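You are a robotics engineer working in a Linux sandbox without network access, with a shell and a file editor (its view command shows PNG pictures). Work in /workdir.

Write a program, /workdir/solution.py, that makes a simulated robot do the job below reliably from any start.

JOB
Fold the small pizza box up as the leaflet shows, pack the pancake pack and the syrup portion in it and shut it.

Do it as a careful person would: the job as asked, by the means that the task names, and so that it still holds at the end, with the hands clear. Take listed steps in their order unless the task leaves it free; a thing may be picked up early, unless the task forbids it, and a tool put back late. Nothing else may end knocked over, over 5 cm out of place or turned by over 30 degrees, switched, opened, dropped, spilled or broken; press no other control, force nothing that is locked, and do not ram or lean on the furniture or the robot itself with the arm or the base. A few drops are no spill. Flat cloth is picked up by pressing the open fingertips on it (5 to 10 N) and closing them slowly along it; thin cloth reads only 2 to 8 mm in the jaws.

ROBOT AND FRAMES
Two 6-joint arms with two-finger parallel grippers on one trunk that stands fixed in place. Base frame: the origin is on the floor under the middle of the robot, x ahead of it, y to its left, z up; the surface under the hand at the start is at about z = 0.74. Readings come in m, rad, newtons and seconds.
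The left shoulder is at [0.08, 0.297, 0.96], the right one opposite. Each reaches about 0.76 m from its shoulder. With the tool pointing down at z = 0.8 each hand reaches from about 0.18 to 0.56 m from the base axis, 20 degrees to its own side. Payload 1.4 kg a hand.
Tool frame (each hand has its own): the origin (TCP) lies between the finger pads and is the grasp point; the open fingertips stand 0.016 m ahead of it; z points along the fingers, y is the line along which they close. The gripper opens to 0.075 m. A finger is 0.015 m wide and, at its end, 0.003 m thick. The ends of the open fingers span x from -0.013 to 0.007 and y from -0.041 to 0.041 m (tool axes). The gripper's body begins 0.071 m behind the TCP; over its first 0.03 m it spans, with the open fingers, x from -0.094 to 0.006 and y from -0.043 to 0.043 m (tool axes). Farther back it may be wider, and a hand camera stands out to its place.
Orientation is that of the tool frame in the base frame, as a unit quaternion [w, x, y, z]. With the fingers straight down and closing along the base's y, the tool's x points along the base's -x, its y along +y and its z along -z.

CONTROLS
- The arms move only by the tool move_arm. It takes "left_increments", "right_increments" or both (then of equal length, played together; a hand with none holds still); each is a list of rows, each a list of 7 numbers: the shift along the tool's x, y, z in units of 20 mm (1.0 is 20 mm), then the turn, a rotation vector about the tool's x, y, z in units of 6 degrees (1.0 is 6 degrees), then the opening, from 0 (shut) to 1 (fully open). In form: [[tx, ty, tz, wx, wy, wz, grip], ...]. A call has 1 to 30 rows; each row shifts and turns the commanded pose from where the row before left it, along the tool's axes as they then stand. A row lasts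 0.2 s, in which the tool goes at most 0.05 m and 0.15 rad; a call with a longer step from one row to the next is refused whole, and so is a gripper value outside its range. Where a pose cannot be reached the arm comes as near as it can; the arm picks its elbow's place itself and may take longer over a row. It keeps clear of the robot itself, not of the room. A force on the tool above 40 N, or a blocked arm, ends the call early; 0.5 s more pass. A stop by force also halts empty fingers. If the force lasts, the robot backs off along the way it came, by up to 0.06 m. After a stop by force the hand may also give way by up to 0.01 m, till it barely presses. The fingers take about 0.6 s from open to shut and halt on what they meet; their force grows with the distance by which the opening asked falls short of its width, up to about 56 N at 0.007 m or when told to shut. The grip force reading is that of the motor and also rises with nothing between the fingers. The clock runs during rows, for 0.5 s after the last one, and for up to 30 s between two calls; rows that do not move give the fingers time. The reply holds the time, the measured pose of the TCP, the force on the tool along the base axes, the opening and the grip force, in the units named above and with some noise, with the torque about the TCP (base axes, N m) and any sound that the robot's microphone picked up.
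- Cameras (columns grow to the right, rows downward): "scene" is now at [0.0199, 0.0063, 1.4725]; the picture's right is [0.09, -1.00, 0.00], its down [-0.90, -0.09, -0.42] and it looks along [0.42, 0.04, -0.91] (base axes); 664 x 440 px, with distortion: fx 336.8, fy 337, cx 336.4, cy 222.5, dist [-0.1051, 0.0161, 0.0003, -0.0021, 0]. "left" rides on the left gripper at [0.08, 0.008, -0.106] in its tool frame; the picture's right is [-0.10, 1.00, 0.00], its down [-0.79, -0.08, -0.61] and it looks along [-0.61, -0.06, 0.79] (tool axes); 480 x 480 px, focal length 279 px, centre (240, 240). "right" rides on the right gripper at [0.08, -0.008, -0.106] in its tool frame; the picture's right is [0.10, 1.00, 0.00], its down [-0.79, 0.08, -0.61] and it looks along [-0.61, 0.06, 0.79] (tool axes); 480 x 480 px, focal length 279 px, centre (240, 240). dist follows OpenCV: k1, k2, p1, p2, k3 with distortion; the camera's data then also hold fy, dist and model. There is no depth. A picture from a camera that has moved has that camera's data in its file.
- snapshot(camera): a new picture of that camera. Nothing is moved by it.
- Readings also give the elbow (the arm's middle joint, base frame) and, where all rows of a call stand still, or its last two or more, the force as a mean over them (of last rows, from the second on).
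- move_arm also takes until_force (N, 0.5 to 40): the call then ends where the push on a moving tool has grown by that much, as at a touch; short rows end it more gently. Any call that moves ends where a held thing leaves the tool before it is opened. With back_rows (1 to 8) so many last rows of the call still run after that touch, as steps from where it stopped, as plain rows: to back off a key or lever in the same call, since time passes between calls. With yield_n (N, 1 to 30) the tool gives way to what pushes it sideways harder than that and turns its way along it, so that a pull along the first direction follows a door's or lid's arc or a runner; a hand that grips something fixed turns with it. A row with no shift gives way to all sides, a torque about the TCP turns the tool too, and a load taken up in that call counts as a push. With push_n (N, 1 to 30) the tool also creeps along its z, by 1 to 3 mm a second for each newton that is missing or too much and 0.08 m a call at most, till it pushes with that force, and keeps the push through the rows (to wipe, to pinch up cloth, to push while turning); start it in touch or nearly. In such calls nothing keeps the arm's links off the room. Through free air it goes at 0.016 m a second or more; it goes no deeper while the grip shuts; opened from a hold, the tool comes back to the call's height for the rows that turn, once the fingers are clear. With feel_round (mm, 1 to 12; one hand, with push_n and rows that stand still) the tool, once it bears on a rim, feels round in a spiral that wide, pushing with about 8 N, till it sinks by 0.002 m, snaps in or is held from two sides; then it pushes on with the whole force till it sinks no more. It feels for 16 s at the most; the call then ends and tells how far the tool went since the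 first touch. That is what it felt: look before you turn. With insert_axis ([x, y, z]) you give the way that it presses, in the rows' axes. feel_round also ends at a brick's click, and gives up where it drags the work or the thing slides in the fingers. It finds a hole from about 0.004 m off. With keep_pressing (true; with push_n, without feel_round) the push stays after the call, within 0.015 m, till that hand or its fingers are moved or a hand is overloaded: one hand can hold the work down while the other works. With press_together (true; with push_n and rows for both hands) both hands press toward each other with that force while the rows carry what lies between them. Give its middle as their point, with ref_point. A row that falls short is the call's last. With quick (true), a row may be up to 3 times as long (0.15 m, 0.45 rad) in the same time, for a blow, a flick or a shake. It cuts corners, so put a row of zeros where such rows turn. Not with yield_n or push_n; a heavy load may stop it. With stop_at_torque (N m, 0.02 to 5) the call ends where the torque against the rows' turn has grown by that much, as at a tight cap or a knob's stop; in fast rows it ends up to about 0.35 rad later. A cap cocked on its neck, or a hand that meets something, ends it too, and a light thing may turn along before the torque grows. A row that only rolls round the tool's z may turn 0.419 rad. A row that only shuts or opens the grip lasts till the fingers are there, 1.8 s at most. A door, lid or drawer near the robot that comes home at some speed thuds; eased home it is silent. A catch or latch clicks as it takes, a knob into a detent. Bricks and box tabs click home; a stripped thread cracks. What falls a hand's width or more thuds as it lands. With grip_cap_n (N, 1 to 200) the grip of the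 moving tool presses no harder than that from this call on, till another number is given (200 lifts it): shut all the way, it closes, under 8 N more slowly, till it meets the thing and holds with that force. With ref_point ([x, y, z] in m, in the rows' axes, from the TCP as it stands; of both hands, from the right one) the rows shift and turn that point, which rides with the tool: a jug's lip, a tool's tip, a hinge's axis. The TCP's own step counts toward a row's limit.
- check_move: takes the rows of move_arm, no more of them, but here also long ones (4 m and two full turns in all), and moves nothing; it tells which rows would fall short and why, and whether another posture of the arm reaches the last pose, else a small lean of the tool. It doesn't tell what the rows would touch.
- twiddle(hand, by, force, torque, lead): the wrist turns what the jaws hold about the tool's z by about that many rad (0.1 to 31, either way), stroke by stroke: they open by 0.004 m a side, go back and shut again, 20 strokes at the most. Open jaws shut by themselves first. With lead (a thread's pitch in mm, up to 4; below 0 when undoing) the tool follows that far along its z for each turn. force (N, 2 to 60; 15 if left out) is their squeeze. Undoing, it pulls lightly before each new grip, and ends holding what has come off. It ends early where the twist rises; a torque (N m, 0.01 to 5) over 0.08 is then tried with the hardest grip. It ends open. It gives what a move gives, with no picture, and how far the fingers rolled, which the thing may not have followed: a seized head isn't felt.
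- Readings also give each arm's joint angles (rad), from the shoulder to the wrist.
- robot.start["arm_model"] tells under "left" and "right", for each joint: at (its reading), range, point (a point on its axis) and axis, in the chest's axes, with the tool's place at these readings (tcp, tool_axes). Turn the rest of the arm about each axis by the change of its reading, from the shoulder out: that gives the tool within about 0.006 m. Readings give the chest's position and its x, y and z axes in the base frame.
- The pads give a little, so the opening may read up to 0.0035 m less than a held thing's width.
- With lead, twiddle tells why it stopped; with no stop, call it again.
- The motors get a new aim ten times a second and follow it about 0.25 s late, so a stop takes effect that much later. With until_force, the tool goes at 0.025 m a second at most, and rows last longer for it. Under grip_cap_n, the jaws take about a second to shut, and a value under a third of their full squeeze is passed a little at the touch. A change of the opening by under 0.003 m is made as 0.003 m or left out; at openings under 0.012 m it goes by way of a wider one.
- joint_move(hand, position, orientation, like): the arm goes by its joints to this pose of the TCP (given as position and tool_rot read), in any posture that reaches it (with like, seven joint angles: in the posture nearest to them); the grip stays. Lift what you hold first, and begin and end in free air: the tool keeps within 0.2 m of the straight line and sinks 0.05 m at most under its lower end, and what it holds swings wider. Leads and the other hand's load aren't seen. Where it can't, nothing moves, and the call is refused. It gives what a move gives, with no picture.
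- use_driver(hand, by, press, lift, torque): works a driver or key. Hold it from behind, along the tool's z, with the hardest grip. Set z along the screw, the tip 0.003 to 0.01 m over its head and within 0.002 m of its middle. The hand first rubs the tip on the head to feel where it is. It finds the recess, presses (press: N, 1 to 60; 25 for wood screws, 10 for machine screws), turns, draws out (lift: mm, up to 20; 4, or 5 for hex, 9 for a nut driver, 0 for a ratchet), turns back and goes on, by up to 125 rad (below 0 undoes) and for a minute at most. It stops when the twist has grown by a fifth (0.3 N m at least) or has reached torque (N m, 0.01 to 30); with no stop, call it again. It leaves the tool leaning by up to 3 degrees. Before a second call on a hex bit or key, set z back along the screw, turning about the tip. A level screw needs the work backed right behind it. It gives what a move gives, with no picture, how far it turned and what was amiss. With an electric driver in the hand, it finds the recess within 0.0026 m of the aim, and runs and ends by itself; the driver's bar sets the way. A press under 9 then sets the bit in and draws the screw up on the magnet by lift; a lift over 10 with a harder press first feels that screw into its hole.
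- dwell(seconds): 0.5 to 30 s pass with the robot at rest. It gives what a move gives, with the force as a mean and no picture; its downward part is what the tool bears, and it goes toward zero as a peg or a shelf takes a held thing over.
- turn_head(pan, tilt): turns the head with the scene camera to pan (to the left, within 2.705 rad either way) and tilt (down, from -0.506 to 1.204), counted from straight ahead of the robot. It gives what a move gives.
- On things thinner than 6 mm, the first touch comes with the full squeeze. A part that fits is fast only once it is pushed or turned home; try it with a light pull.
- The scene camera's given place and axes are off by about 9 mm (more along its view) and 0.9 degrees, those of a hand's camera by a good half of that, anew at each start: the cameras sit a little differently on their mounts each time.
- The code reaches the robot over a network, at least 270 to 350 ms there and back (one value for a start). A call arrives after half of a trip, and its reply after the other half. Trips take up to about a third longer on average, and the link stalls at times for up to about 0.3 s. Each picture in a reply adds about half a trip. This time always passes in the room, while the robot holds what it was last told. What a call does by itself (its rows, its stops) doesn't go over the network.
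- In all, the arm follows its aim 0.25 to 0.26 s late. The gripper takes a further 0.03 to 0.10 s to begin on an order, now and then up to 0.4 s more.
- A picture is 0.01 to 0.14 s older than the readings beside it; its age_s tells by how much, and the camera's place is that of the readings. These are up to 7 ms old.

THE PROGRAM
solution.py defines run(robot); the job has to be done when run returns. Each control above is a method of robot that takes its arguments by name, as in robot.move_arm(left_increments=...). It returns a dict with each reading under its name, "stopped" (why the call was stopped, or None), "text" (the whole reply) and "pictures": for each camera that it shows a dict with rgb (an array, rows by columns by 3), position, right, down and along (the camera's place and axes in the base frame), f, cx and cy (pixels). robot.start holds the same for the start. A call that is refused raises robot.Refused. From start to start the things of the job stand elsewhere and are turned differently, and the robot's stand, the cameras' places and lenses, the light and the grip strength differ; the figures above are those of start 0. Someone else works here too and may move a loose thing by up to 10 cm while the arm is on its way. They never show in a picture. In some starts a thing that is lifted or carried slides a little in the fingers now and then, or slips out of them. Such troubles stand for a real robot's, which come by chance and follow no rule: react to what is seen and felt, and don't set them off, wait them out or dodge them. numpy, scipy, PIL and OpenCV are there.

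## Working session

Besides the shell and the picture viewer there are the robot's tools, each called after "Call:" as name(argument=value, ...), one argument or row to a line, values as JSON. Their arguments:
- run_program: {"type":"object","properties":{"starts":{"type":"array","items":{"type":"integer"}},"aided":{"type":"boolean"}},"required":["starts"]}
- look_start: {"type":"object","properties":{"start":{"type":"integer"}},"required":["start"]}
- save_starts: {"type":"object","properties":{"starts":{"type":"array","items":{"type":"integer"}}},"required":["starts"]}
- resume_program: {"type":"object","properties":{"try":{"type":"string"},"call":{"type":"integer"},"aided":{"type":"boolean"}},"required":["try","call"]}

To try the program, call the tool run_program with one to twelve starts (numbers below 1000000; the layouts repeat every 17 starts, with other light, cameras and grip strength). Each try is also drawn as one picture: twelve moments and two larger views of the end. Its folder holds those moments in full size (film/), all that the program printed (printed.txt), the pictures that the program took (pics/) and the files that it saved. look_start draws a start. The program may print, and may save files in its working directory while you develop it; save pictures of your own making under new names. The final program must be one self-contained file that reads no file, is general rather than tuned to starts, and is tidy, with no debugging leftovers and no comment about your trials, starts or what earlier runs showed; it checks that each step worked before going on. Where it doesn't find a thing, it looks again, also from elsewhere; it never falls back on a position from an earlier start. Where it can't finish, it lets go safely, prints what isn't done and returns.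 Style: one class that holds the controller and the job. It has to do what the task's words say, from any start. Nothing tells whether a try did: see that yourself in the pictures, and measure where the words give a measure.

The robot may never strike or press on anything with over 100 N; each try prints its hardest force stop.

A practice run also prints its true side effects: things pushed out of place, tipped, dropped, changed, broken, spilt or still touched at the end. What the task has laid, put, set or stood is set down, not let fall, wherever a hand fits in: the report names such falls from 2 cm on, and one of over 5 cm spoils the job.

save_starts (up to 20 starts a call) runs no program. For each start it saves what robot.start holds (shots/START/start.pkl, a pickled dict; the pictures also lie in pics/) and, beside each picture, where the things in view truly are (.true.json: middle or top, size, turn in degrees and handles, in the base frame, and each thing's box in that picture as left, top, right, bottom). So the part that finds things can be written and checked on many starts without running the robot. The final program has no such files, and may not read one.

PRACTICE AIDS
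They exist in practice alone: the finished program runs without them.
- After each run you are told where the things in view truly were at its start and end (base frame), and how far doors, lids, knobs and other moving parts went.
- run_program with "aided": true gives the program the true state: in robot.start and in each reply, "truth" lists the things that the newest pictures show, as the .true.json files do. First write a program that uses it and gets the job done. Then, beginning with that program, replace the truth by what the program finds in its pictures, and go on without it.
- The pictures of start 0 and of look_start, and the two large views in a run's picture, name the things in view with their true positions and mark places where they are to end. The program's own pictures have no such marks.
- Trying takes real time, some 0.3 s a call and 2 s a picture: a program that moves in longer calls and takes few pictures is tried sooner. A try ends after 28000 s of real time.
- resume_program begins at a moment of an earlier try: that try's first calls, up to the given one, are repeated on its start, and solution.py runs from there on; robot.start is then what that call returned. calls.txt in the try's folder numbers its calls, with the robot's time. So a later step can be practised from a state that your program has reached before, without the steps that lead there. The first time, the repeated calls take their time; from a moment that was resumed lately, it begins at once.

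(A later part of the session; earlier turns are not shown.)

```bash
cd /workdir; sed -n 330,510p d2/g_job.py
```

```text
                Way(self.front, near_cradle, product((74, 84, 64)), 0),
                Way(self.front, lambda pitch: shut(np.clip(self.slope(("BW", "LID")) - 90, 45, 72), pitch), product((15, 25, 5)), 0),
                Way(self.back, backstop, product((36, 30)), 0))

    def together(self, back, front, tag, check=True):
        self.move(self.back, back, tag=tag, **{self.front: front})
        if check and any((np.abs(self.pose(hand)[0] - self.aim[hand][0]) > (18, 18, 12)).any() for hand in HANDS):
            raise Mishap("the lid has caught")

    def lower_lid(self):
        if self.slope(("BW", "LID")) < 22 or self.angle["BW"] < self.angle["LID"] - 12:
            self.raise_back()
        far, near, *_ = work = self.closing_ways()
        self.grip_tray(list(work))
        rise = self.approach(far)[0]
        self.jolted = True
        self.move(self.front, [step(F=-6 * Z)])
        self.move(self.back, rise, tag="rise")
        self.free_tray()
        self.angle.update(RB=88, LB=88)
        self.see(BW=85, LID=AJAR + 5)
        reach, *others = self.approach(near)
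        room, option, _ = self.choose(far)
        if self.angle["BW"] < 60 or room < -12:
            raise Mishap("the back wall won't stand")
        self.move(self.front, reach, tag="near")
        for i, (back, front) in enumerate(zip(far.make(*option)[1:], others)):
            self.together(back, front, "wings", i)
        self.see(BW=87, LID=60, RW=86, LW=86)

    def check_wings(self):
        if not self.wings_in():
            raise Mishap("a wing is outside")

    def wings_in(self):
        return self.angle["BW"] > 76 and self.angle["LID"] > 44 and min(self.angle["RW"], self.angle["LW"]) > 77

    def shut_lid(self):
        *_, way, stop = self.closing_ways()
        reach, *mine = self.approach(stop)
        self.check_wings()
        self.move(self.back, reach, tag="stop")
        reach, *others = self.approach(way)
        self.check_wings()
        self.move(self.front, reach, tag="lip")
        for back, front in zip(mine, others):
            self.together(back, front, "shut")
        self.angle.update(BW=89)
        self.see(LID=85, FL=90)

    def flap_in(self):
        return self.slope(("BW", "LID")) > 165 and self.angle["FL"] > 66

    def lift_again(self, end):
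        """Opens a lid that has stuck with a wing or the flap outside."""
        way = Way(self.front, lambda pitch: reopen(self.angle["BW"], self.angle["LID"], self.angle["FL"], end, pitch), product((15, 30, 0)))
        self.ready([way])
        self.move(self.front, self.approach(way)[0], tag="reopen")
        self.see(LID=end, **{name: self.angle[name] for name in ["BW", "FL"] + ["RW", "LW"] * (end < 50)})

    def repack(self):
        """Packs again what has slid to where the flap or a wing would land on it."""
        self.park(*HANDS)
        for name in SIZES:
            self.find(name, self.see())
            if name in self.things:
                self.pack(name)

    def close(self):
        """Steers the wings and the flap in, and presses on the lid's edge till the fingertips meet the front wall beside it."""
        if not self.wings_in():
            if self.angle["BW"] > 70 and self.angle["LID"] > 42:
                self.lift_again(20)
            if self.jolted:
                self.repack()
            self.lower_lid()
        elif not self.flap_in() and self.slope(("BW", "LID")) > 160:
            self.lift_again(60)
        self.check_wings()
        if not self.flap_in():
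            self.shut_lid()
        if not self.flap_in():
            raise Mishap("the flap is outside")
        self.park(self.back)
        way = Way(self.front, lambda pitch: [pin(vec(0, -78, 56), down(-90, pitch), 11)], product((0, -8, 8)))
        self.move(self.front, self.approach(way)[0], tag="press")
        if self.tip(self.front)[2] > 59:
            raise Mishap("the lid won't go home")
        self.move(self.front, [step(F=-20 * Z)], tag="press")
        self.move(self.front, UNPIN)
        self.park(self.front)
        self.see(LID=89)
        self.shut = self.flap_in() and self.slope(("BW", "LID")) > 173

    # ---- The whole job

    def let_go(self):
        """Opens the jaws and takes the hands away. One of them may have to wait for the other."""
        self.tray = self.wanted = None
        near = [hand for hand in HANDS if self.clearance(hand, [self.aim[hand]])[0] < 40]
        for hand in near:
            self.play({hand: sample(self.aim[hand], [step(rows=2), step(width=max(40, self.width(hand) + 8), rows=3), step(by=50 * Z, speed=15)], ROOM)})
        if near and self.calibrated:
            with contextlib.suppress(Mishap):
                self.review(0.85)
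        for hand in HANDS * 3:
            with contextlib.suppress(Mishap):
                self.park(hand)

    def review(self, least):
        self.see(least, **{name: self.angle[name] for name in self.bent()})

    def take_stock(self):
        """Looks at all that may have moved, from more sides while the picture isn't clear."""
        for hand, way in [(None, None), *product(HANDS, VIEWPOINTS[:2])]:
            with contextlib.suppress(Mishap):
                if not hand or self.visit(hand, [self.box[0] + self.box[1] @ vec(0, y, 40) for y in (30, -40, 100)], way):
                    self.review(0.62 if hand else 0.75)
                    return
        raise Unfinished("the box is not to be seen")

    def attempt(self, what, done, act, *arguments):
        """Does a step till it is seen to be done."""
        self.note("==", what, self.ncall)
        for _ in range(5):
            if done():
                return
            try:
                act(*arguments)
            except Mishap as mishap:
                print(f"{what}: {mishap}")
                self.note("MISHAP", mishap)
                self.let_go()
                if self.calibrated:
                    self.take_stock()
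        if not done():
            raise Unfinished(what + " failed again and again")

    def prepare(self):
        """Finds all things, and calibrates the arms on the blank, provided that it has lain still meanwhile."""
        views = [self.survey()]
        origin = self.box[0]
        for name in SIZES:
            self.find(name, views)
        views += self.tour("left") + self.tour("right")
        self.survey()
        if np.linalg.norm(self.box[0] - origin) < 5:
            self.calibrate(views)
            self.calibrated = True
            self.see()

    def steps(self):
        past = lambda limit, *names: lambda: min(self.angle[name] for name in names) > limit
        return [("finding the things", lambda: self.calibrated, self.prepare),
                ("folding the first side up", lambda: past(60, "RS")() or past(60, "LS")(), self.fold_side),
                ("folding the second side up", past(60, "RS", "LS"), self.fold_side),
                ("folding the front ears in", past(62, "RF", "LF"), self.fold_ears, ["RF", "LF"]),
                ("folding the back ears in", past(62, "RB", "LB"), self.fold_ears, ["RB", "LB"]),
                ("locking the front wall", lambda: self.locked, self.lock_front),
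                ("keeping the back ears in", past(50, "RB", "LB"), self.fold_ears, ["RB", "LB"]),
                ("raising the back wall", lambda: self.slope(("BW", "LID")) > 32 and self.angle["BW"] > 28, self.raise_back),
                ("folding the first wing", past(55, "RW"), lambda: self.fold_flap("RW", self.wing("RW"), 72)),
                ("folding the second wing", past(55, "LW"), lambda: self.fold_flap("LW", self.wing("LW"), 72)),
                ("folding the flap", past(45, "FL"), lambda: self.fold_flap("FL", self.flap(), 60)),
                *[("packing the " + name, lambda name=name: name in self.packed, self.pack, name) for name in SIZES],
                ("shutting the lid", lambda: self.shut, self.close)]

    def run(self):
        steps = self.steps()
        try:
            self.let_go()
            while steps:
                self.attempt(*steps[0])
                del steps[0]
            print("The box is folded, packed and shut.")
        except (Unfinished, self.robot.Refused) as trouble:
            print(f"Stopped: {trouble}. Not done: {', '.join(what for what, *_ in steps)}.")
        finally:
            self.let_go()
```

```bash
cd /workdir; cat d2/c_ways.py
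```

```text
# ---- Paths of the fingertips, in the box's frame. Most come in parts, between which the job checks how things stand.
def pin(p, R, press, width=0):
    """The fingertips come down on the card and hold it on the table."""
    return [step(p + 60 * Z, R, width=width), step(p + 12 * Z, speed=25), step(p, speed=5), step(F=-6 * Z), step(F=-press * Z)]


UNPIN = [step(F=-6 * Z), step(rows=2), step(by=15 * Z, speed=8), step(by=60 * Z)]


def prise(crease, out, length, R0, start, inset):
    """One finger pins the card inside the crease, the other nips the panel's edge and the hand rolls it up.

    On the way the inner finger slides into the crease, where the rising panel stops it.
    """
    axis, inner = np.cross(out, Z), -np.sign(R0[:, 1] @ out) * Y / 2
    spot, force = crease - inset * out + 3 * Z, -5 * out - 20 * Z
    flat, wide, span = turn(axis, -3.5) @ R0, min(OPEN, inset + length + 10), inset + length * np.cos(np.radians(start))
    plant = [step(spot + 45 * Z + 12 * out, flat, width=wide, at=inner * wide), step(spot + 10 * Z, at=inner * wide, speed=15),
             step(spot, at=inner * wide, speed=5), step(F=-6 * Z, at=inner * wide * 0.7), step(F=-20 * Z, at=inner * wide * 0.8),
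             step(spot, F=force, M=-250 * axis, at=inner * span, width=0, rows=6)]
    roll = []
    for tilt in np.r_[-3.5:6:1.6, 6:50 - start / 2:2.4]:
        slid, ease = np.clip((tilt - 8) / 22, 0, 1), np.clip((tilt - 25) / 25, 0, 1)
        roll.append(step(spot + slid * (inset - 2) * out, turn(axis, tilt) @ R0, F=force + ease * (2 * out + 4 * Z),
                         M=axis * min(300, 12 * tilt), at=inner * (span - slid * inset), rows=1))
    leave = [step(spot, F=-10 * Z, at=inner * wide, width=wide, rows=3), step(spot, flat, F=-5 * Z, at=inner * wide),
             step(), step(by=14 * Z, speed=10), step(by=31 * Z)]
    return plant, roll, leave


def clamp(crease, out, length, R0, start, tilt):
    """The outer finger goes down beside the raised edge; the jaws shut and rise till they hold the panel's faces."""
    axis, outer = np.cross(out, Z), np.sign(R0[:, 1] @ out) * Y / 2
    along = -hinge(out, 90 - tilt)[0]
    edge = lambda angle: crease + 1.5 * Z + length * hinge(out, angle)[0] - 1.5 * hinge(out, angle)[1]
    depth = min(22, (edge(start)[2] - 2) / -along[2])
    span = lambda angle: (3 + depth * np.cos(np.radians(angle + tilt))) / np.sin(np.radians(angle + tilt))
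    under = lambda angle: np.maximum(edge(angle) + depth * along, (-999, -999, 4.5))
    tip, clear = under(start), (12 - depth * along @ out) * out
    wide = min(OPEN, span(start) + 14 + clear @ out)
    path = [step(tip + clear + 45 * Z, turn(axis, -tilt) @ R0, width=wide, at=outer * wide),
            step(tip + clear + 8 * Z, at=outer * wide, speed=15), step(tip + clear, at=outer * wide, speed=5),
            step(tip, at=outer * wide, speed=6), step(tip, at=outer * span(start), width=span(start), rows=4)]
    for angle in np.linspace(start, 90 - tilt, 12)[1:]:
        path.append(step(under(angle), at=outer * span(angle), width=span(angle) * (span(angle) > 12),
                         F=-3 * Z, M=axis * min(150, 7 * (angle - start)), rows=1))
    return path + [step(F=-3 * Z, M=axis * 150, width=0, rows=4)], length - depth


def between(start, end):
    """Angles from just after start to end, some 6 degrees apart."""
    return np.linspace(start, end, 2 + int(np.abs(np.subtract(end, start)).max() / 6))[1:]


def swing(crease, out, radius, R0, start, end, rest):
    """Turns a panel that is held by its faces about its crease, and eases it back to where it will stay."""
    axis = np.cross(out, Z)
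    held = lambda angle, strain, rows=1: step(crease + 1.5 * Z + radius * hinge(out, angle)[0], turn(axis, angle - 90) @ R0,
                                              F=-(3 + 5 * strain) * Z, M=axis * 500 * strain, rows=rows)
    return ([held(a, a / end) for a in between(start, end)] + [held(end, 1, 2)]
            + [held(a, (a - rest) / (end - rest)) for a in between(end, rest)])


def twist(foot, up, along, inward, radius, depth, flip, lean, start, end, moment):
    """Takes a flap from the end of its crease and twists it. The flap points `along` at 0 and `inward` at 90."""
    axis = np.cross(along, inward)
    fingers = -up * np.cos(np.radians(lean)) - along * np.sin(np.radians(lean))
    R0 = np.c_[np.cross(flip * inward, fingers), flip * inward, fingers]
    held = lambda a, **more: step(foot + turn(axis, a) @ along * radius, turn(axis, a) @ R0, **more)
    first = held(start)
    take = [step(first["p"] - first["R"][:, 2] * (depth + 18), first["R"], width=36), dict(first, speed=15), step(width=0, rows=4)]
    fold = [held(a, M=axis * moment * min(1, (a - start) / 30), rows=1) for a in between(start, end)] + [step(M=axis * moment, rows=3)]
    leave = [held(a, rows=1) for a in between(end, max(start, 0.6 * end))]
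    return take, fold + leave, [step(width=26, rows=3), step(by=-leave[-1]["R"][:, 2] * (depth + 18), speed=20)]


def on_front(wall, bend, reach, off=0):
    """The point `reach` along the inner wall and `off` its outer face, for the front wall's angle and the bend at its top."""
    along, inward = hinge(-Y, wall + bend)
    top = vec(0, -86.5, 1.5) + 51 * hinge(-Y, wall)[0] + 6.9 * hinge(-Y, wall + np.interp(bend, (0, 64, 140, 180), (0, 16, 16, 55)))[0]
    return top + reach * along - off * inward


def on_side(name, angle, y, lean, radius=31, **more):
    """The fingertips astride a side wall, leaning toward the front."""
    out = X if name == "RS" else -X
    R = turn(np.cross(out, Z), angle - 90) @ down(-90 * np.sign(lean), abs(lean))
    return step(81.5 * out + vec(0, y, 1.5) + radius * hinge(out, angle)[0], R, **more)


def side_grip(name, angle, y, lean):
    """Takes a side wall by its faces, and lets go of it."""
    if angle > 55:
        angle = max(angle, 76)
        take = [on_side(name, angle, y, lean, 85, width=50), on_side(name, angle, y, lean, speed=15), step(width=0, rows=6)]
        return take, [step(rows=2), step(width=44, rows=3), step(by=60 * Z)]
    out = X if name == "RS" else -X
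    return clamp(81.5 * out + y * Y, out, 51, down(-90 * np.sign(lean), abs(lean)), max(17, angle), 20)[0], [step(rows=2), step(width=60, rows=3), step(by=60 * Z)]


def roll_over(wall0, bend0, side0, x=39.0, near=33):
    """One finger rolls the inner wall over the ears. The other first holds a side upright, then backs the front wall."""
    inner = -Y / 2

    def touch(wall, bend, radius, off, width, tilt, lean, spin=0, push=0, press=0, **more):
        R = turn(X, lean) @ turn(Y, tilt) @ down(-90 - spin)
        inward = hinge(-Y, wall + bend)[1]
        corner = 7 * R[:, 0] * np.clip(5 * R[:, 0] @ inward, -1, 1)
        clear = off + 1.5 + max(0, 6 * (R @ inner) @ inward)
        return step(x * X + on_front(wall, bend, radius, clear) - corner, R, at=inner * width, width=width, F=push * inward - press * X, **more)

    def braced(bend, radius, lean, push, rows):
        drop = touch(89, bend, radius, 0, OPEN, 20, lean)["p"][2] - 36
        return touch(89, bend, radius, 0, np.hypot(drop, 44), np.degrees(np.arctan2(drop, 44)), lean, push=push, press=3, rows=rows)

    first = touch(wall0, bend0, near, 18, OPEN, 32, 20)
    push = [dict(first, p=first["p"] + vec(0, -15, 45)), dict(first, speed=15)]
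    push += [touch(wall0 + (89 - wall0) * u, bend0 + 12 * u, near, 0, OPEN, 32, 20, push=3 * u, rows=1) for u in np.linspace(0, 1, 8)]
    push = [dict(s, p=s["p"] + X * np.clip(46 / np.tan(np.radians(side0)) - 16, 0, 18)) for s in push]
    over = [braced(bend0 + 16, near, 20, 4, 7)]
    over += [braced(bend, near + 3 * u, 20 - 20 * u, 5 + 4 * u, 3) for bend, u in zip(np.linspace(bend0 + 30, 140, 6), np.linspace(0, 1, 6))]
    over += [touch(89, 140, 34, 0, 70, 10, 0, push=6, rows=4), touch(89, 140, 34, 0, 70, 28, 0, 88, push=6, rows=14)]
    R = over[-1]["R"]
    over += [step(vec(x, -84, 30), R, width=40, rows=7)]
    return push, over, [step(vec(x, -82, 12), R, width=0, F=-2 * Z, rows=5), step(F=-3 * Z, rows=5)]


def roll_again(wall0, lean, x=39.0):
    """For an inner wall that is bent already, the jaws push the front wall and a side upright across their corner.

    One finger stays on the front wall, and the other one climbs onto the inner wall and folds it down.
    """
    def astride(x, y, width, spin, tilt=0, lean=0, z=31, **more):
        R = turn(Z, -spin) @ turn(X, tilt) @ turn(Y, lean) @ down(-178)
        return step(vec(x, y - 7 * np.sin(np.radians(spin)), z), R, at=Y * width / 2, width=width, **more)

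    def corner(wall, width, spin, **more):
        s, c = np.sin(np.radians(spin)), np.cos(np.radians(spin))
        return astride(83 + 7 * c - width * s, -88 - 51 * np.cos(np.radians(wall)), width, spin, lean=lean, **more)

    first = corner(wall0 - 20, OPEN, 24)
    push = [dict(first, p=first["p"] + vec(32, 0, 55)), dict(first, p=first["p"] + 32 * X, speed=15), corner(wall0, 71, 24, F=-2 * X, speed=10)]
    push += [corner(wall0 + (90 - wall0) * u, 71 - 25 * u, 24 + 34 * u, F=3 * u * Y - 2 * X, rows=2) for u in np.linspace(0, 1, 7)[1:]]
    over = [astride(48, -88, 46 + 16 * u, 58, 36 * u, lean, F=3 * Y, rows=2) for u in (0.25, 0.5, 0.75, 1)]
    over += [astride(x, -88, 50, 0, 38, lean, F=3 * Y, rows=9)]
    over += [astride(x, -88, 50 - 20 * u, 0, 38 - 38 * u, lean + (28 - lean) * u, F=2 * Y - 5 * u * Z, rows=3) for u in np.linspace(0, 1, 6)[1:]]
    return push, over, [step(vec(x, -82, 12), over[-1]["R"], width=0, F=-2 * Z, rows=5), step(F=-3 * Z, rows=5)]


def tray_grip(pitch):
    """Takes the finished front wall between the jaws."""
    return [step(vec(0, -83, 80), down(180, pitch), width=40), step(vec(0, -83, 30), speed=15), step(width=0, rows=6)]


def tuck(pitch):
    """The open fingers push both back ears in and then hold the tray's floor down."""
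    return [[step(vec(0, 130, 85), down(90, pitch), width=68), step(vec(0, 130, 18), speed=15), step(vec(0, 75, 14), F=-2 * Y, speed=10),
             step(vec(0, 73, 3), F=-1 * Y, speed=5), step(F=-14 * Z)]]


UNTUCK = [step(rows=3), step(vec(0, 80, 25), speed=8), step(vec(0, 76, 70), speed=10), step(vec(0, 40, 110))]


def on_lid(wall, lid, s):
    """The point s along the lid, the way along it, and its inner face's normal."""
    up, inward = hinge(Y, wall + lid)
    return vec(0, 86.5, 1.5) + 51.1 * hinge(Y, wall)[0] + s * up, up, inward


def lift_lid(R0, reach):
    """Lifts the lid by the flap in the jaws. A pull keeps it straight, so that it is the back wall's crease that gives."""
    def held(wall, lid, flap, pull):
        p, up, inward = on_lid(wall, lid, 163.1)
        return step(p + reach * hinge(Y, wall + lid + flap)[0], turn(X, wall + lid + flap - 90) @ R0, F=pull * up + inward, rows=1)

    stops = (0, 0, 58, 0), (12, 3, 35, 4), (35, 4, 10, 5), (72, 4, -5, 5), (72, 4, -5, 5), (40, 4, 10, 1), (32, 4, 12, 0)
    return ([held(*stop) for start, end in zip(stops, stops[1:]) for stop in between(start, end)],
            [step(width=40, rows=3), step(by=45 * hinge(Y, 50)[0])])


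def bend_flap(wall, lid, start, pitch, end):
    """Takes the flap by its tip and folds it, lowering the lid as the hand tilts."""
    def held(wall, angle, back=0, **more):
        slope = wall + lid + angle
        return step(on_lid(wall, lid, 163.1)[0] + (22 + back) * hinge(Y, slope)[0], turn(X, slope - 90) @ down(180, pitch), **more)

    take = [held(wall, start, 45, width=44), held(wall, start, speed=15), step(width=0, rows=4)]
    fold = [held(wall, angle, M=X * min(130, 5 * (angle - start)), rows=1) for angle in between(start, end)] + [step(M=130 * X, rows=3)]
    fold += [held(*pair, rows=1) for pair in between((wall, end), (wall - 5, 0.6 * end))]
    return take, fold, [step(width=30, rows=3), held(wall - 5, 0.6 * end, 45, speed=20)]


def shove(pitch, wall, lid):
    """The shut fingers slide down the back of the lid and push the back wall upright."""
    def touch(wall, lid, s, tilt, push=0, speed=15):
        p, _, inward = on_lid(wall, lid, s)
        return step(p - 3 * inward, turn(X, tilt - 90) @ down(180, pitch), width=0, F=push * inward, speed=speed)

    s, low = np.interp(wall + lid, (45, 75), (145, 30)), max(0, 58 - wall - lid)
    first = touch(wall, lid, s, np.clip(wall + lid - 25, 18, 32), speed=10)
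    push = [dict(first, p=first["p"] + vec(0, 30, -15 * s / 145)), first, touch(wall + 0.8 * low, lid + 0.2 * low, s, 22, 1),
            touch(wall + low + 2, lid, 15, 30, 1), touch(wall + low + 8, 0, -10, 34, 2), touch(90, 0, -10, 44, 5, 8)]
    ease = [touch(*stop, speed=20) for stop in ((72, 0, 5, 40), (68, 0, 90, 40), (50, 0, 130, 30), (32, 0, 145, 22))]
    return push, ease + [step(by=40 * Y)]


def fetch(p, heading, goal, facing, pitch, grip):
    """Takes a thing at p by its width and sets it down at the goal."""
    take = [step(p + 70 * Z, down(heading, pitch), width=OPEN), step(p + 25 * Z, speed=20), step(p, speed=8), step(width=0, rows=10)]
    put = [step(goal + 85 * Z, down(facing, pitch), width=0, rows=1), step(goal + 15 * Z, speed=15), step(goal, F=-2 * Z, speed=5), step(F=-3 * Z, rows=2)]
    return take, [step(p + 25 * Z, speed=10), step(p + 85 * Z, speed=25)], put, [step(width=grip + 10, rows=4), step(by=25 * Z, speed=10), step(by=70 * Z)]


def cradle(side, wall, lid, s, lean, roll, rolled=1, gap=0, push=1, squeeze=0, out=0, **more):
    """One finger stands behind the lid at s while the other one pushes a wing in. It is the far hand that bears on the lid."""
    p, up, inward = on_lid(wall, lid, s)
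    width, tilt = 36 / np.sin(np.radians(roll)), turn(up, -side * roll * rolled)
    p = p - (7.5 + 3.5 * side) * inward + side * X * (69 + 3 * side + out - width * np.cos(np.radians(roll)))
    fingers = tilt @ inward * np.cos(np.radians(lean)) - up * np.sin(np.radians(lean))
    width = min(OPEN, width + gap)
    return step(p, np.c_[np.cross(tilt @ X, fingers), tilt @ X, fingers], width=width, at=-side * Y * width / 2,
                F=push * inward - squeeze * side * X, **more)


def steer_wing(side, dip, roll):
    """Keeps a wing pushed in while the lid comes down between the sides, and lets go of it."""
    at = lambda lid, **more: cradle(side, 90, lid, 128, dip - lid, roll, **more)
    return ([at(AJAR, push=0, squeeze=2, rows=5), at(AJAR, push=0, squeeze=5, rows=3)],
            *([at(lid, push=push, squeeze=5, rows=3) for lid in part] for push, part in ((1, (26, 34, 42, 51)), (2, (58, 64, 67)))),
            [at(67, gap=30, push=0, rows=4), step(by=vec(20 * side, 20, 50))])


def far_cradle(wall, lid, dip):
    """Raises the lid from behind, a little too far so as to tame its spring, with a finger ready beside the far wing."""
    stops = [*np.linspace((wall, lid, 148, np.clip(112 - wall - lid, 45, 88)), (90, 16, 146, 30), 4), (90, 31, 140, 20)]
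    first = cradle(-1, *stops[0], 24, 0.2, 30, 0, out=14)
    rise = [dict(first, p=first["p"] + vec(0, 30, -13)), dict(first, speed=10)]
    rise += [cradle(-1, *stop, 24, 0.2, 30, out=14, speed=15) for stop in stops[1:]]
    return rise + [cradle(-1, 90, AJAR, 128, dip - AJAR, 29, rolled, 30, out=26, speed=10) for rolled in (0.2, 0.9)], *steer_wing(-1, dip, 29)


def near_cradle(dip):
    first = cradle(1, 90, AJAR, 128, dip - AJAR, 45, 0.7, 30, 0)
    return [dict(first, p=first["p"] - 30 * on_lid(90, AJAR, 0)[2]), dict(first, speed=10)], *steer_wing(1, dip, 45)


def lip(lid, pitch, gap=0, roll=27, push=0, squeeze=0, **more):
    """One finger bears on the top of the lid while the other one pushes the flap in."""
    p, up, inward = on_lid(90, lid, 163.1)
    width = 60 + min(gap, 15)
    return step(p - 3 * inward + (gap - width + 2) * up, turn(X, roll + lid - 90) @ down(180, pitch), width=width, at=-Y * width / 2,
                F=push * inward + squeeze * Y, **more)


def shut(lid, pitch):
    """Steers the flap behind the front wall, then rolls that finger out while the other one takes the lid home."""
    first = lip(lid, pitch, 36, 19)
    steer = [lip(lid + 1, pitch, push=2, squeeze=2, rows=6), lip(lid + 2, pitch, push=2, squeeze=5, rows=4)]
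    steer += [lip(a, pitch, push=2, squeeze=5, rows=3) for a in np.linspace(lid + 2, 83, 5)[1:]]
    home = [lip(85, pitch, push=3, rows=3), lip(86, pitch, 15, 12, 3, rows=4), lip(88, pitch, 15, 0, 2, rows=4)]
    return [dict(first, p=first["p"] + 35 * Z), dict(first, speed=10)], steer, home, [step(rows=2), step(by=50 * Z, speed=10)]


def reopen(wall, lid, flap, end, pitch):
    """The shut fingers reach under the flap and lift the lid."""
    def under(lid, reach, drop, **more):
        p = on_lid(wall, lid, 163.1)[0] + 42.3 * hinge(Y, wall + lid + flap)[0] + reach * Y - drop * Z
        return step(p - Y * max(0, p[1] + 91) * (p[2] < 60), turn(X, 62) @ down(180, pitch), width=0, **more)

    return [[under(lid, -35, 5), under(lid, 14, 24, speed=10)] + [under(angle, 18, 12, speed=12) for angle in between(lid, end)] + [step(by=-60 * Y, speed=15)]]


def backstop(pitch):
    """The open fingertips stand behind the back wall and take the push on the flap."""
    at = lambda gap, **more: step(vec(0, 93 + gap, 28), down(-90, pitch), width=OPEN, **more)
    return ([at(25), at(2, speed=8)], [at(0, F=-2 * Y, rows=6), at(0, F=-5 * Y, rows=3)], [at(0, rows=3)],
            [at(20, rows=4), step(by=vec(0, 20, 60))])
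```

```bash
cd /workdir; cat d2/d_ctl.py; cat d2/y_dev.py
```

```text
class PizzaBoxJob:
    def __init__(self, robot):
        self.robot, self.reply = robot, robot.start
        self.flaws = dict(USUAL_FLAWS)
        self.skew = {name: np.zeros(6) for name in ("scene", *HANDS)}  # true less given pose of each camera
        self.front, self.back = HANDS  # the hands at the front wall's end and at the lid's
        self.leaflet = self.edge = None
        self.calibrated = self.locked = self.jolted = self.shut = False
        self.clicks, self.share, self.inset = 0, 1, INSET
        self.worked = set()  # the creases that have been bent
        self.wanted = None  # the thing that is being fetched
        self.tray = None  # the waypoint at which the front hand holds the front wall, while it does
        self.box, self.angle = ROOM, dict.fromkeys(CREASES, 0.0)
        self.things, self.packed = {}, {}  # the poses of those on the table, and of those in the box in its frame
        self.command, self.aim, self.mount, self.unsure = {}, {}, {}, set()
        for hand in HANDS:
            self.adopt(hand)
            (p, R), (c, C) = self.read(hand), given_pose(robot.start["pictures"][hand])
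            self.mount[hand] = (c - p) @ R, R.T @ C
        self.unsure.clear()

    # ---- Moving the arms

    def read(self, hand):
        w, *xyz = self.reply[hand + "_tool_rot"]
        R = Rotation.from_quat([*xyz, w]).as_matrix()
        return 1000 * vec(*self.reply[hand + "_position"]) + R @ TIP, R

    def width(self, hand):
        return 1000 * self.reply[hand + "_grip_width"]

    def laden(self, hand):
        return bool(self.wanted) and abs(self.width(hand) - SIZES[self.wanted][1]) < 12

    def pose(self, hand):
        return true_pose(hand, self.flaws[hand], *self.read(hand))

    def tip(self, hand):
        """Where a hand's fingertips are in the box's frame."""
        return (self.pose(hand)[0] - self.box[0]) @ self.box[1]

    def adopt(self, hand):
        """Takes the readings for the command, which is roughly right after a stop."""
        width = self.aim[hand][3] if hand in self.aim else min(OPEN, self.width(hand))
        self.command[hand] = self.read(hand)
        self.aim[hand] = (*self.pose(hand), np.zeros(6), width)
        self.unsure.add(hand)

    def room(self, poses):
        """How many mm the arms keep from their limits, each other and what stands around, along the poses' last axis."""
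        room, balls, n = {}, [], len(HULL)
        off_plate = lambda b: (np.hypot(np.maximum(b[..., 0] - 170, 0), np.maximum(b[..., 2] - 866, 0)) - RADII)[..., GUARDED].min(-1)
        for hand, (p, R, wrench, width) in poses.items():
            q, spare = motor_angles(hand, self.flaws[hand], p, R)
            b = hull(hand, p, R, width)
            balls.append(b[..., GUARDED, :])
            room[hand, "reach"] = 3 * spare
            room[hand, "joints"] = 150 * np.minimum(q - LIMITS[0], LIMITS[1] - q).min(-1)
            room[hand, "table"] = (b[..., 2] - TABLE - RADII)[..., 7:n - 1].min(-1)
            room[hand, "plate"] = off_plate(b)
            if np.abs(wrench[..., :3]).max() > 5:
                q = wound_up(hand, q, wrench)
                beyond = forward(hand, q)[0][3]
                room[hand, "force"] = np.minimum(off_plate(hull(hand, *beyond, width)), 8 + 150 * np.minimum(q - LIMITS[0], LIMITS[1] - q).min(-1))
                room[hand, "strain"] = 125 - np.linalg.norm(beyond[0] - p, axis=-1)
            if self.leaflet:
                room[hand, "leaflet"] = (self.off_leaflet(b) - RADII)[..., SOLID].min(-1)
                room[hand, "edge"] = np.where(p[..., 2] < TABLE + 8, ((b[..., n::len(FINGERS), :] - self.edge[0]) @ self.edge[1]).min(-1), 99)
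            for name in self.things.keys() - {self.wanted}:
                room[hand, name] = (self.off_thing(name, b) - RADII)[..., SOLID].min(-1)
        if len(balls) > 1:
            gaps = np.linalg.norm(balls[0][..., None, :] - balls[1][..., None, :, :], axis=-1)
            room["arms"] = (gaps - RADII[GUARDED] - RADII[GUARDED, None]).min((-1, -2))
        return {key: value.min(-1) for key, value in room.items()}

    def goods(self):
        """The poses in the room of the things to pack, wherever they are."""
        return self.things | {name: (self.box[0] + self.box[1] @ p, self.box[1] @ R) for name, (p, R) in self.packed.items()}

    def off_leaflet(self, points):
        origin, axes, size = self.leaflet
        return np.linalg.norm(np.maximum(np.abs((points - origin) @ axes) - size, 0), axis=-1)

    def off_thing(self, name, points):
        (origin, axes), half = self.goods()[name], SIZES[name] / 2
        return np.linalg.norm(np.maximum(np.abs((points - origin) @ axes - half * Z) - half, 0), axis=-1)

    def margins(self, rows):
        """The room along rows for one or both hands, the other hand staying where it is."""
        n = max(map(len, rows.values()))
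        room = self.room({hand: columns(rows.get(hand, [self.aim[hand]]), n) for hand in HANDS})
        return {key: value for key, value in room.items() if key == "arms" or key[0] in rows}

    def margin(self, rows):
        return min(self.margins(rows).values())

    def rows(self, hand, path, frame=None):
        """The rows of a path from its own first waypoint on."""
        return sample(self.aim[hand], [dict(path[0], rows=1)] + path[1:], frame or self.box)

    def move(self, hand, path, cap=200, tag="", **other):
        """Follows waypoints in the box's frame, the other hand keeping step with its own."""
        if not self.play({h: sample(self.aim[h], mine, self.box) for h, mine in {hand: path, **other}.items()}, cap, tag):
            raise Mishap("a hand was stopped")

    def play(self, rows, cap=200, tag=""):
        """The soft joints are wound up beyond each pose by as much as gives the forces asked for."""
        self.audit(rows)
        n, goals = max(map(len, rows.values())), {}
        for hand, mine in rows.items():
            p, R, wrench, width = columns(mine, n)
            q = wound_up(hand, motor_angles(hand, self.flaws[hand], p, R)[0], wrench)
            goals[hand] = list(zip(*forward(hand, np.clip(q, *LIMITS))[0][3], np.minimum(width, OPEN)))
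            self.aim[hand] = mine[-1]
        table, source = {hand: [] for hand in rows}, []
        for i in range(n):
            legs = {}
            for hand in rows:
                (p0, R0), (p1, R1, _) = self.command[hand], goals[hand][i]
                legs[hand] = p1 - R1 @ TIP - p0 + R0 @ TIP, logm(R0.T @ R1)
            k = 1 + int(max(max(np.linalg.norm(d) / 48, np.linalg.norm(w) / 0.145) for d, w in legs.values()))
            source += [i] * k
            for hand, (d, w) in legs.items():
                for j in range(k):
                    shift = (self.command[hand][1] @ expm(w * j / k)).T @ d / k
                    table[hand].append([*map(float, np.r_[shift / 20, np.degrees(w) / k / 6, goals[hand][i][2] / OPEN])])
                self.command[hand] = goals[hand][i][:2]
        for i in range(0, len(source), 30):
            self.reply = self.robot.move_arm(grip_cap_n=cap, **{hand + "_increments": part[i:i + 30] for hand, part in table.items()})
            self.clicks += "click" in self.reply.get("heard", "")
            if self.reply["stopped"] or any("out of reach" in key for key in self.reply):
                self.show(rows, tag, True)
                return self.carry_on(rows, source[i:], cap)
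        self.show(rows, tag, False)
        return True

    def carry_on(self, rows, source, cap):
        """After a stop. Plays the rest of the rows if all that happened is that open jaws lost touch with the card."""
        aims, loss = dict(self.aim), re.search(r"row (\d+) \((\w+) hand\): the held thing left", self.reply["stopped"] or "")
        for hand in HANDS:
            self.adopt(hand)
        if not loss:
            return False
        rest = {hand: rows.get(hand, [])[source[int(loss[1]) - 1]:] or [aims[hand]] for hand in HANDS}
        return rest[loss[2]][0][3] > 0 and self.play(rest, cap)

    def reseat(self, hand):
        """After a stop the command's whereabouts are lost; a move by the joints in free air sets it anew."""
        p, R = self.read(hand)
        *xyz, w = Rotation.from_matrix(R).as_quat()
        for shift in (10 * Z, 15 * X, 15 * np.sign(FOOT[hand][1]) * Y):
            try:
                self.reply = self.robot.joint_move(hand=hand, position=((p + shift - R @ TIP) / 1000).tolist(), orientation=[w, *xyz],
                                                   like=self.reply[hand + "_joint angles"])
            except self.robot.Refused:
                continue
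            self.adopt(hand)
            self.command[hand] = p + shift, R
            self.unsure.discard(hand)
            return

    def clearance(self, hand, rows):
        """For each row, how far the hand and the forearm stay from the card and the table."""
        card = np.concatenate([t + CARD[name] @ Q.T for name, (t, Q) in placements(self.angle, self.box).items()])
        p, R, width = columns(rows, len(rows), (0, 1, 3))
        balls, radii = hull(hand, p, R, width)[:, SOLID], RADII[SOLID]
        if self.laden(hand):
            ends = vec(-1, 1)[:, None] * (SIZES[self.wanted][0] / 2 - 20) * R[:, None, :, 0]
            balls, radii = np.concatenate([balls, p[:, None] + ends], 1), np.r_[radii, 25, 25]
        return (np.minimum(cKDTree(card).query(balls)[0], balls[..., 2] - TABLE) - radii).min(1)

    def route(self, hand, start, end):
        """Rows through free air: away from the start, across by the joints, and in to the end."""
        rest = (*forward(hand, np.radians([0, 10, -10, 65, 0, 0]))[0][3], np.zeros(6), end[3])

        def across(a, b):
            q0, q1 = inverse(hand, *a[:2])[0], inverse(hand, *b[:2])[0]
            n = 2 + int(max(np.abs(q1 - q0).max() / 0.11, np.linalg.norm(b[0] - a[0]) / 38))
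            return [(p, R, np.zeros(6), end[3]) for p, R in zip(*forward(hand, np.linspace(q0, q1, n)[1:])[0][3])]

        def exits(row):
            ways = [[step(by=up * Z - back * row[1][:, 2], speed=25)]
                    for up, back in ((0, 0), (30, 0), (0, 40), (70, 0), (40, 50), (120, 0), (0, 100), (80, 80), (180, 0))]
            ways += [[step(by=-back * row[1][:, 2], speed=25), step(by=up * Z, speed=25)] for up, back in ((90, 70), (130, 110))]
            ways = [sample(row, way, ROOM) for way in ways]
            floor, room = min(self.clearance(hand, [row])[0], 25) - 6, min(self.margin({hand: [row]}), 10) - 6
            return [way for way in ways if self.clearance(hand, way).min() >= floor and self.margin({hand: way}) >= room] or ways[:1]

        options = [(leave, via, enter) for leave in exits(start) for enter in exits(end) for via in ([], [rest])]
        best = None
        for leave, via, enter in sorted(options, key=lambda o: len(o[0]) + 14 * len(o[1]) + len(o[2])):
            stops = [leave[-1], *via, enter[-1]]
            middle = sum((across(a, b) for a, b in zip(stops, stops[1:])), [])
            room = min(self.clearance(hand, middle).min() - 15, self.margin({hand: middle}))
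            if best is None or room > best[0]:
                best = room, leave + middle + enter[-2::-1] + [end]
            if room >= 12:
                break
        self.note("route", round(best[0]), len(best[1])) if best[0] < 8 else 0
        return best[1]

    def travel(self, hand, goal, frame=None, cap=200):
        if hand == self.front:
            self.free_tray()
        for _ in range(2):
            if hand in self.unsure:
                if self.aim[hand][0][2] < TABLE + 75:
                    self.play({hand: sample(self.aim[hand], [step(by=Z * (TABLE + 80 - self.aim[hand][0][2]))], ROOM)}, cap)
                self.reseat(hand)
            if not self.play({hand: self.route(hand, self.aim[hand], self.rows(hand, [goal], frame)[0])}, cap, "travel"):
                raise Mishap("the way is blocked")
            if np.linalg.norm(self.read(hand)[0] - self.command[hand][0]) < 14:
                return
            self.note("astray", I(self.read(hand)[0] - self.command[hand][0]))
            self.adopt(hand)

    def park(self, *hands):
        for hand in hands:
            side = np.sign(FOOT[hand][1])
            goal = step(vec(270, 420 * side, 960), down(30 * side, 5), width=OPEN)
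            if np.linalg.norm(self.aim[hand][0] - goal["p"]) > 25:
                self.travel(hand, goal, ROOM)

import pickle,time
np.set_printoptions(precision=0,suppress=True,linewidth=200)
SHORT={'right side':'RS','left side':'LS','right front ear':'RF','left front ear':'LF','right back ear':'RB','left back ear':'LB','front wall':'FW','wall top':'WT','inner wall':'IW','back wall':'BW','lid':'LID','right lid wing':'RW','left lid wing':'LW','lid flap':'FL'}
def out(*a): open('out.txt','a').write(' '.join(map(str,a)).replace('. ',' ').replace('.]',']').replace('np.float64','').replace('np.int64','')+'\n')
def I(v): return '['+' '.join(str(int(round(x))) for x in v)+']'
QUIET=True
CAMS=('scene','left','right')
class Dev(PizzaBoxJob):
    def __init__(s,robot):
        s.logs=[]; s.T={k:0 for k in SHORT.values()}; s.tr={}; s.ncall=0; s.fresh=set(); s.front,s.back=HANDS
        class Rb:
            start=robot.start if len(robot.start.get('pictures',()))==3 else pickle.load(open('/workdir/shots/15/start.pkl','rb')); Refused=robot.Refused
            def __getattr__(_,k):
                def f(**a):
                    r=getattr(robot,k)(**a); s.ncall+=1; s.absorb(r); s.last=r; return r
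                return f
        s.absorb(robot.start)
        PizzaBoxJob.__init__(s,Rb())
    def absorb(s,r):
        s.fresh=set()
        for t in r.get('truth') or []:
            n=t['name'].replace('small pizza box ',''); s.tr[n]=t; s.fresh.add(SHORT.get(n,n))
            if n in SHORT: s.T[SHORT[n]]=t['now']
    def trueangles(s):
        sw={'RS':'LS','RF':'LF','RB':'LB','RW':'LW'}; sw.update({v:k for k,v in sw.items()})
        return dict(s.T) if s.front=='left' else {sw.get(k,k):v for k,v in s.T.items()}
    def truebox(s):
        t=s.tr['small pizza box']; return vec(t['centre'][0]*1000,t['centre'][1]*1000,TABLE),turn(Z,t['yaw'])*(1 if s.front=='left' else vec(-1,1,1))
    def memo(s): return pickle.loads(pickle.dumps({k:v for k,v in vars(s).items() if k not in('robot','logs','reply','last') and not callable(v)}))
    def look(s,name):
        v=PizzaBoxJob.look(s,name)
        s.logs.append(dict(cam=name,n=s.ncall,pic=s.last['pictures'][name],r={k:x for k,x in s.reply.items() if k not in('pictures','truth','arm_model','text')},memo=s.memo()))
        return v
    def calibrate(s,views):
        PizzaBoxJob.calibrate(s,views)
        if not s.tr: return
        c,C=s.truebox(); Q=s.box[1]@C.T; s.gauge=(s.box[0]-Q@c,Q); out('gauge',I(s.box[0]-c),'chi2 %.1f'%(s.debug**2).mean(),len(views))
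    def mapped(s,p,R): return s.gauge[0]+s.gauge[1]@p,s.gauge[1]@R
    def truething(s,n): t=s.tr[n]; return s.mapped(vec(t['centre'][0]*1000,t['centre'][1]*1000,TABLE),turn(Z,t['yaw']))
    def see(s,least=.62,**guess):
        s.angle.update(guess); s.worked.update(guess); s.guess=guess; k=len(s.logs); was=s.box[0]
        try: views=PizzaBoxJob.see(s,least,**guess)
        except Mishap: out('   see[%d]'%s.ncall,s.state(),'sh%.2f'%s.share,'ERR lost'); raise
        fr=set().union(*[l['memo']['fresh'] for l in s.logs[k:]]); s.logs.append(dict(n=s.ncall,memo=s.memo(),r=s.logs[-1]['r'],seen=1)); bad=''
        if s.tr:
            if s.front!='left': fr={ {'R':'L','L':'R'}[k[0]]+k[1] if k in('RS','LS','RF','LF','RB','LB','RW','LW') else k for k in fr}
            box=s.mapped(*s.truebox()); A=s.trueangles(); d=(s.box[0]-box[0])@box[1]; Q=box[1].T@s.box[1]; dy=np.degrees(np.arctan2(Q[1,0],Q[0,0]))
            e={k:s.angle[k]-A[k] for k in A if k in fr}
            if 'IW' in e: e['IW']+=s.angle['WT']-A['WT']
            e.pop('WT',0); bad=' '.join('%s%+d'%kv for kv in e.items() if abs(kv[1])>5)
            if 'small pizza box' in fr and (np.abs(d).max()>3 or abs(dy)>1.2): bad+=' d%s y%.1f'%(I(d[:2]),dy)
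            for n in s.things:
                d=np.linalg.norm(s.things[n][0]-s.truething(n)[0])
                if n in fr and d>12: bad+=' %s%d'%(n[:3],d)
        if np.linalg.norm(was-s.box[0])>12: bad+=' MOVED%d'%np.linalg.norm(was-s.box[0])
        if guess or bad or s.share<.8: out('   see[%d]'%s.ncall,s.state() if s.tr else ' '.join('%s%.0f'%(k,v) for k,v in s.angle.items() if abs(v)>3),'sh%.2f'%s.share,'ERR '+bad if bad else '')
        return views
    def spot(s,name,view,pose,reach,in_box=False):
        r=PizzaBoxJob.spot(s,name,view,pose,reach,in_box)
        if reach!=130: s.spots=getattr(s,'spots',[])+['%s%s%.2f'%(view['name'][0],'B' if in_box else 'T',r[0])]
        return r
    def find(s,name,views):
        s.spots=[]; PizzaBoxJob.find(s,name,views); p=s.goods()[name][0]
        out('  # inbox' if name in s.packed else '  # found',name[:3],I((p-s.box[0])@s.box[1]),' '.join(s.spots),'err%d'%np.linalg.norm(p-s.truething(name)[0]) if name in s.tr and hasattr(s,'gauge') else '')
    def state(s):
        t=s.tr.get('small pizza box')
        if not t: return ''
        return 'box%s y%.0f%s '%(I(s.truebox()[0][:2]),t['yaw'],' t%s z%s'%(t['tilt'],t['centre'][2]) if t['tilt'] else '')+' '.join('%s%.0f'%(k,v) for k,v in s.trueangles().items() if abs(v)>1.9)
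    def note(s,*a): out('  #',*a)
    def audit(s,rows):
        m=s.margins(rows); bad={('%s %s'%(k[0][0],k[1]) if k!='arms' else k):int(v) for k,v in m.items() if v<5}
        if bad: out('  tight',bad)
    def show(s,rows,tag,halted):
        r=s.reply; s.logs.append(dict(tag=tag,n=s.ncall,memo=s.memo(),r={k:v for k,v in r.items() if k not in('pictures','truth','text')}))
        if tag in('','travel') and not halted and 'heard' not in r: return
        o='%s[%d]'%(tag,s.ncall); c,B=s.box
        for h in rows:
            p,R=s.pose(h); o+=' %s%s e%s F%s'%(h[0],I((p-c)@B),I((p-s.aim[h][0])@B),I(-vec(*r[h+'_ft_force'])@B))
            if s.width(h)>.5: o+=' w%.0f/%.0f'%(s.width(h),r[h+'_finger_force'])
            e=np.degrees(logm(R@s.aim[h][1].T))@B
            if abs(e).max()>2.5: o+=' r'+I(e)
        ex=[(k[:25],str(r[k])[:70]) for k in r if k not in s.robot.start and not any(w in k for w in('allow','mean','so far','truth','stopped'))]
        out(o,'|',s.state(),ex or '',(r['stopped'] or '')[:70])
    def resume(s,run,n):
        import glob
        l=[l for l in pickle.load(open(sorted(glob.glob('/workdir/runs/%s*/log.pkl'%run),key=len)[0],'rb')) if l['n']<=n][-1]
        vars(s).update(l['memo']); s.worked=l['memo'].get('worked') or {k for k,v in s.angle.items() if abs(v)>2.5}; s.calibrated=True; s.locked=bool(s.locked); s.shut=False; s.angle={k:float(v) for k,v in s.angle.items()}; s.inset=l['memo'].get('inset',19); s.clicks=getattr(s,'clicks',0); s.wanted=getattr(s,'wanted',None); s.ncall=n; s.reply=l['r']
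    def save(s): pickle.dump(s.logs,open('log.pkl','wb'))
def run(robot):
    j=Dev(robot); t=time.time()
    try: experiment(j)
    except Unfinished as e: out('UNFINISHED',e)
    except Exception: import traceback; out(''.join(traceback.format_exc().splitlines(True)[-9:]))
    finally: out('END robot %.0f s, real %.0f s, cpu %.0f s, calls %d'%(j.reply['time_s'],time.time()-t,time.process_time(),j.ncall)); j.save()
    if QUIET:
        try: j.show=j.audit=j.note=lambda *a:0; j.let_go(); robot.turn_head(pan=2.5,tilt=-.4)
        except Exception: pass
```

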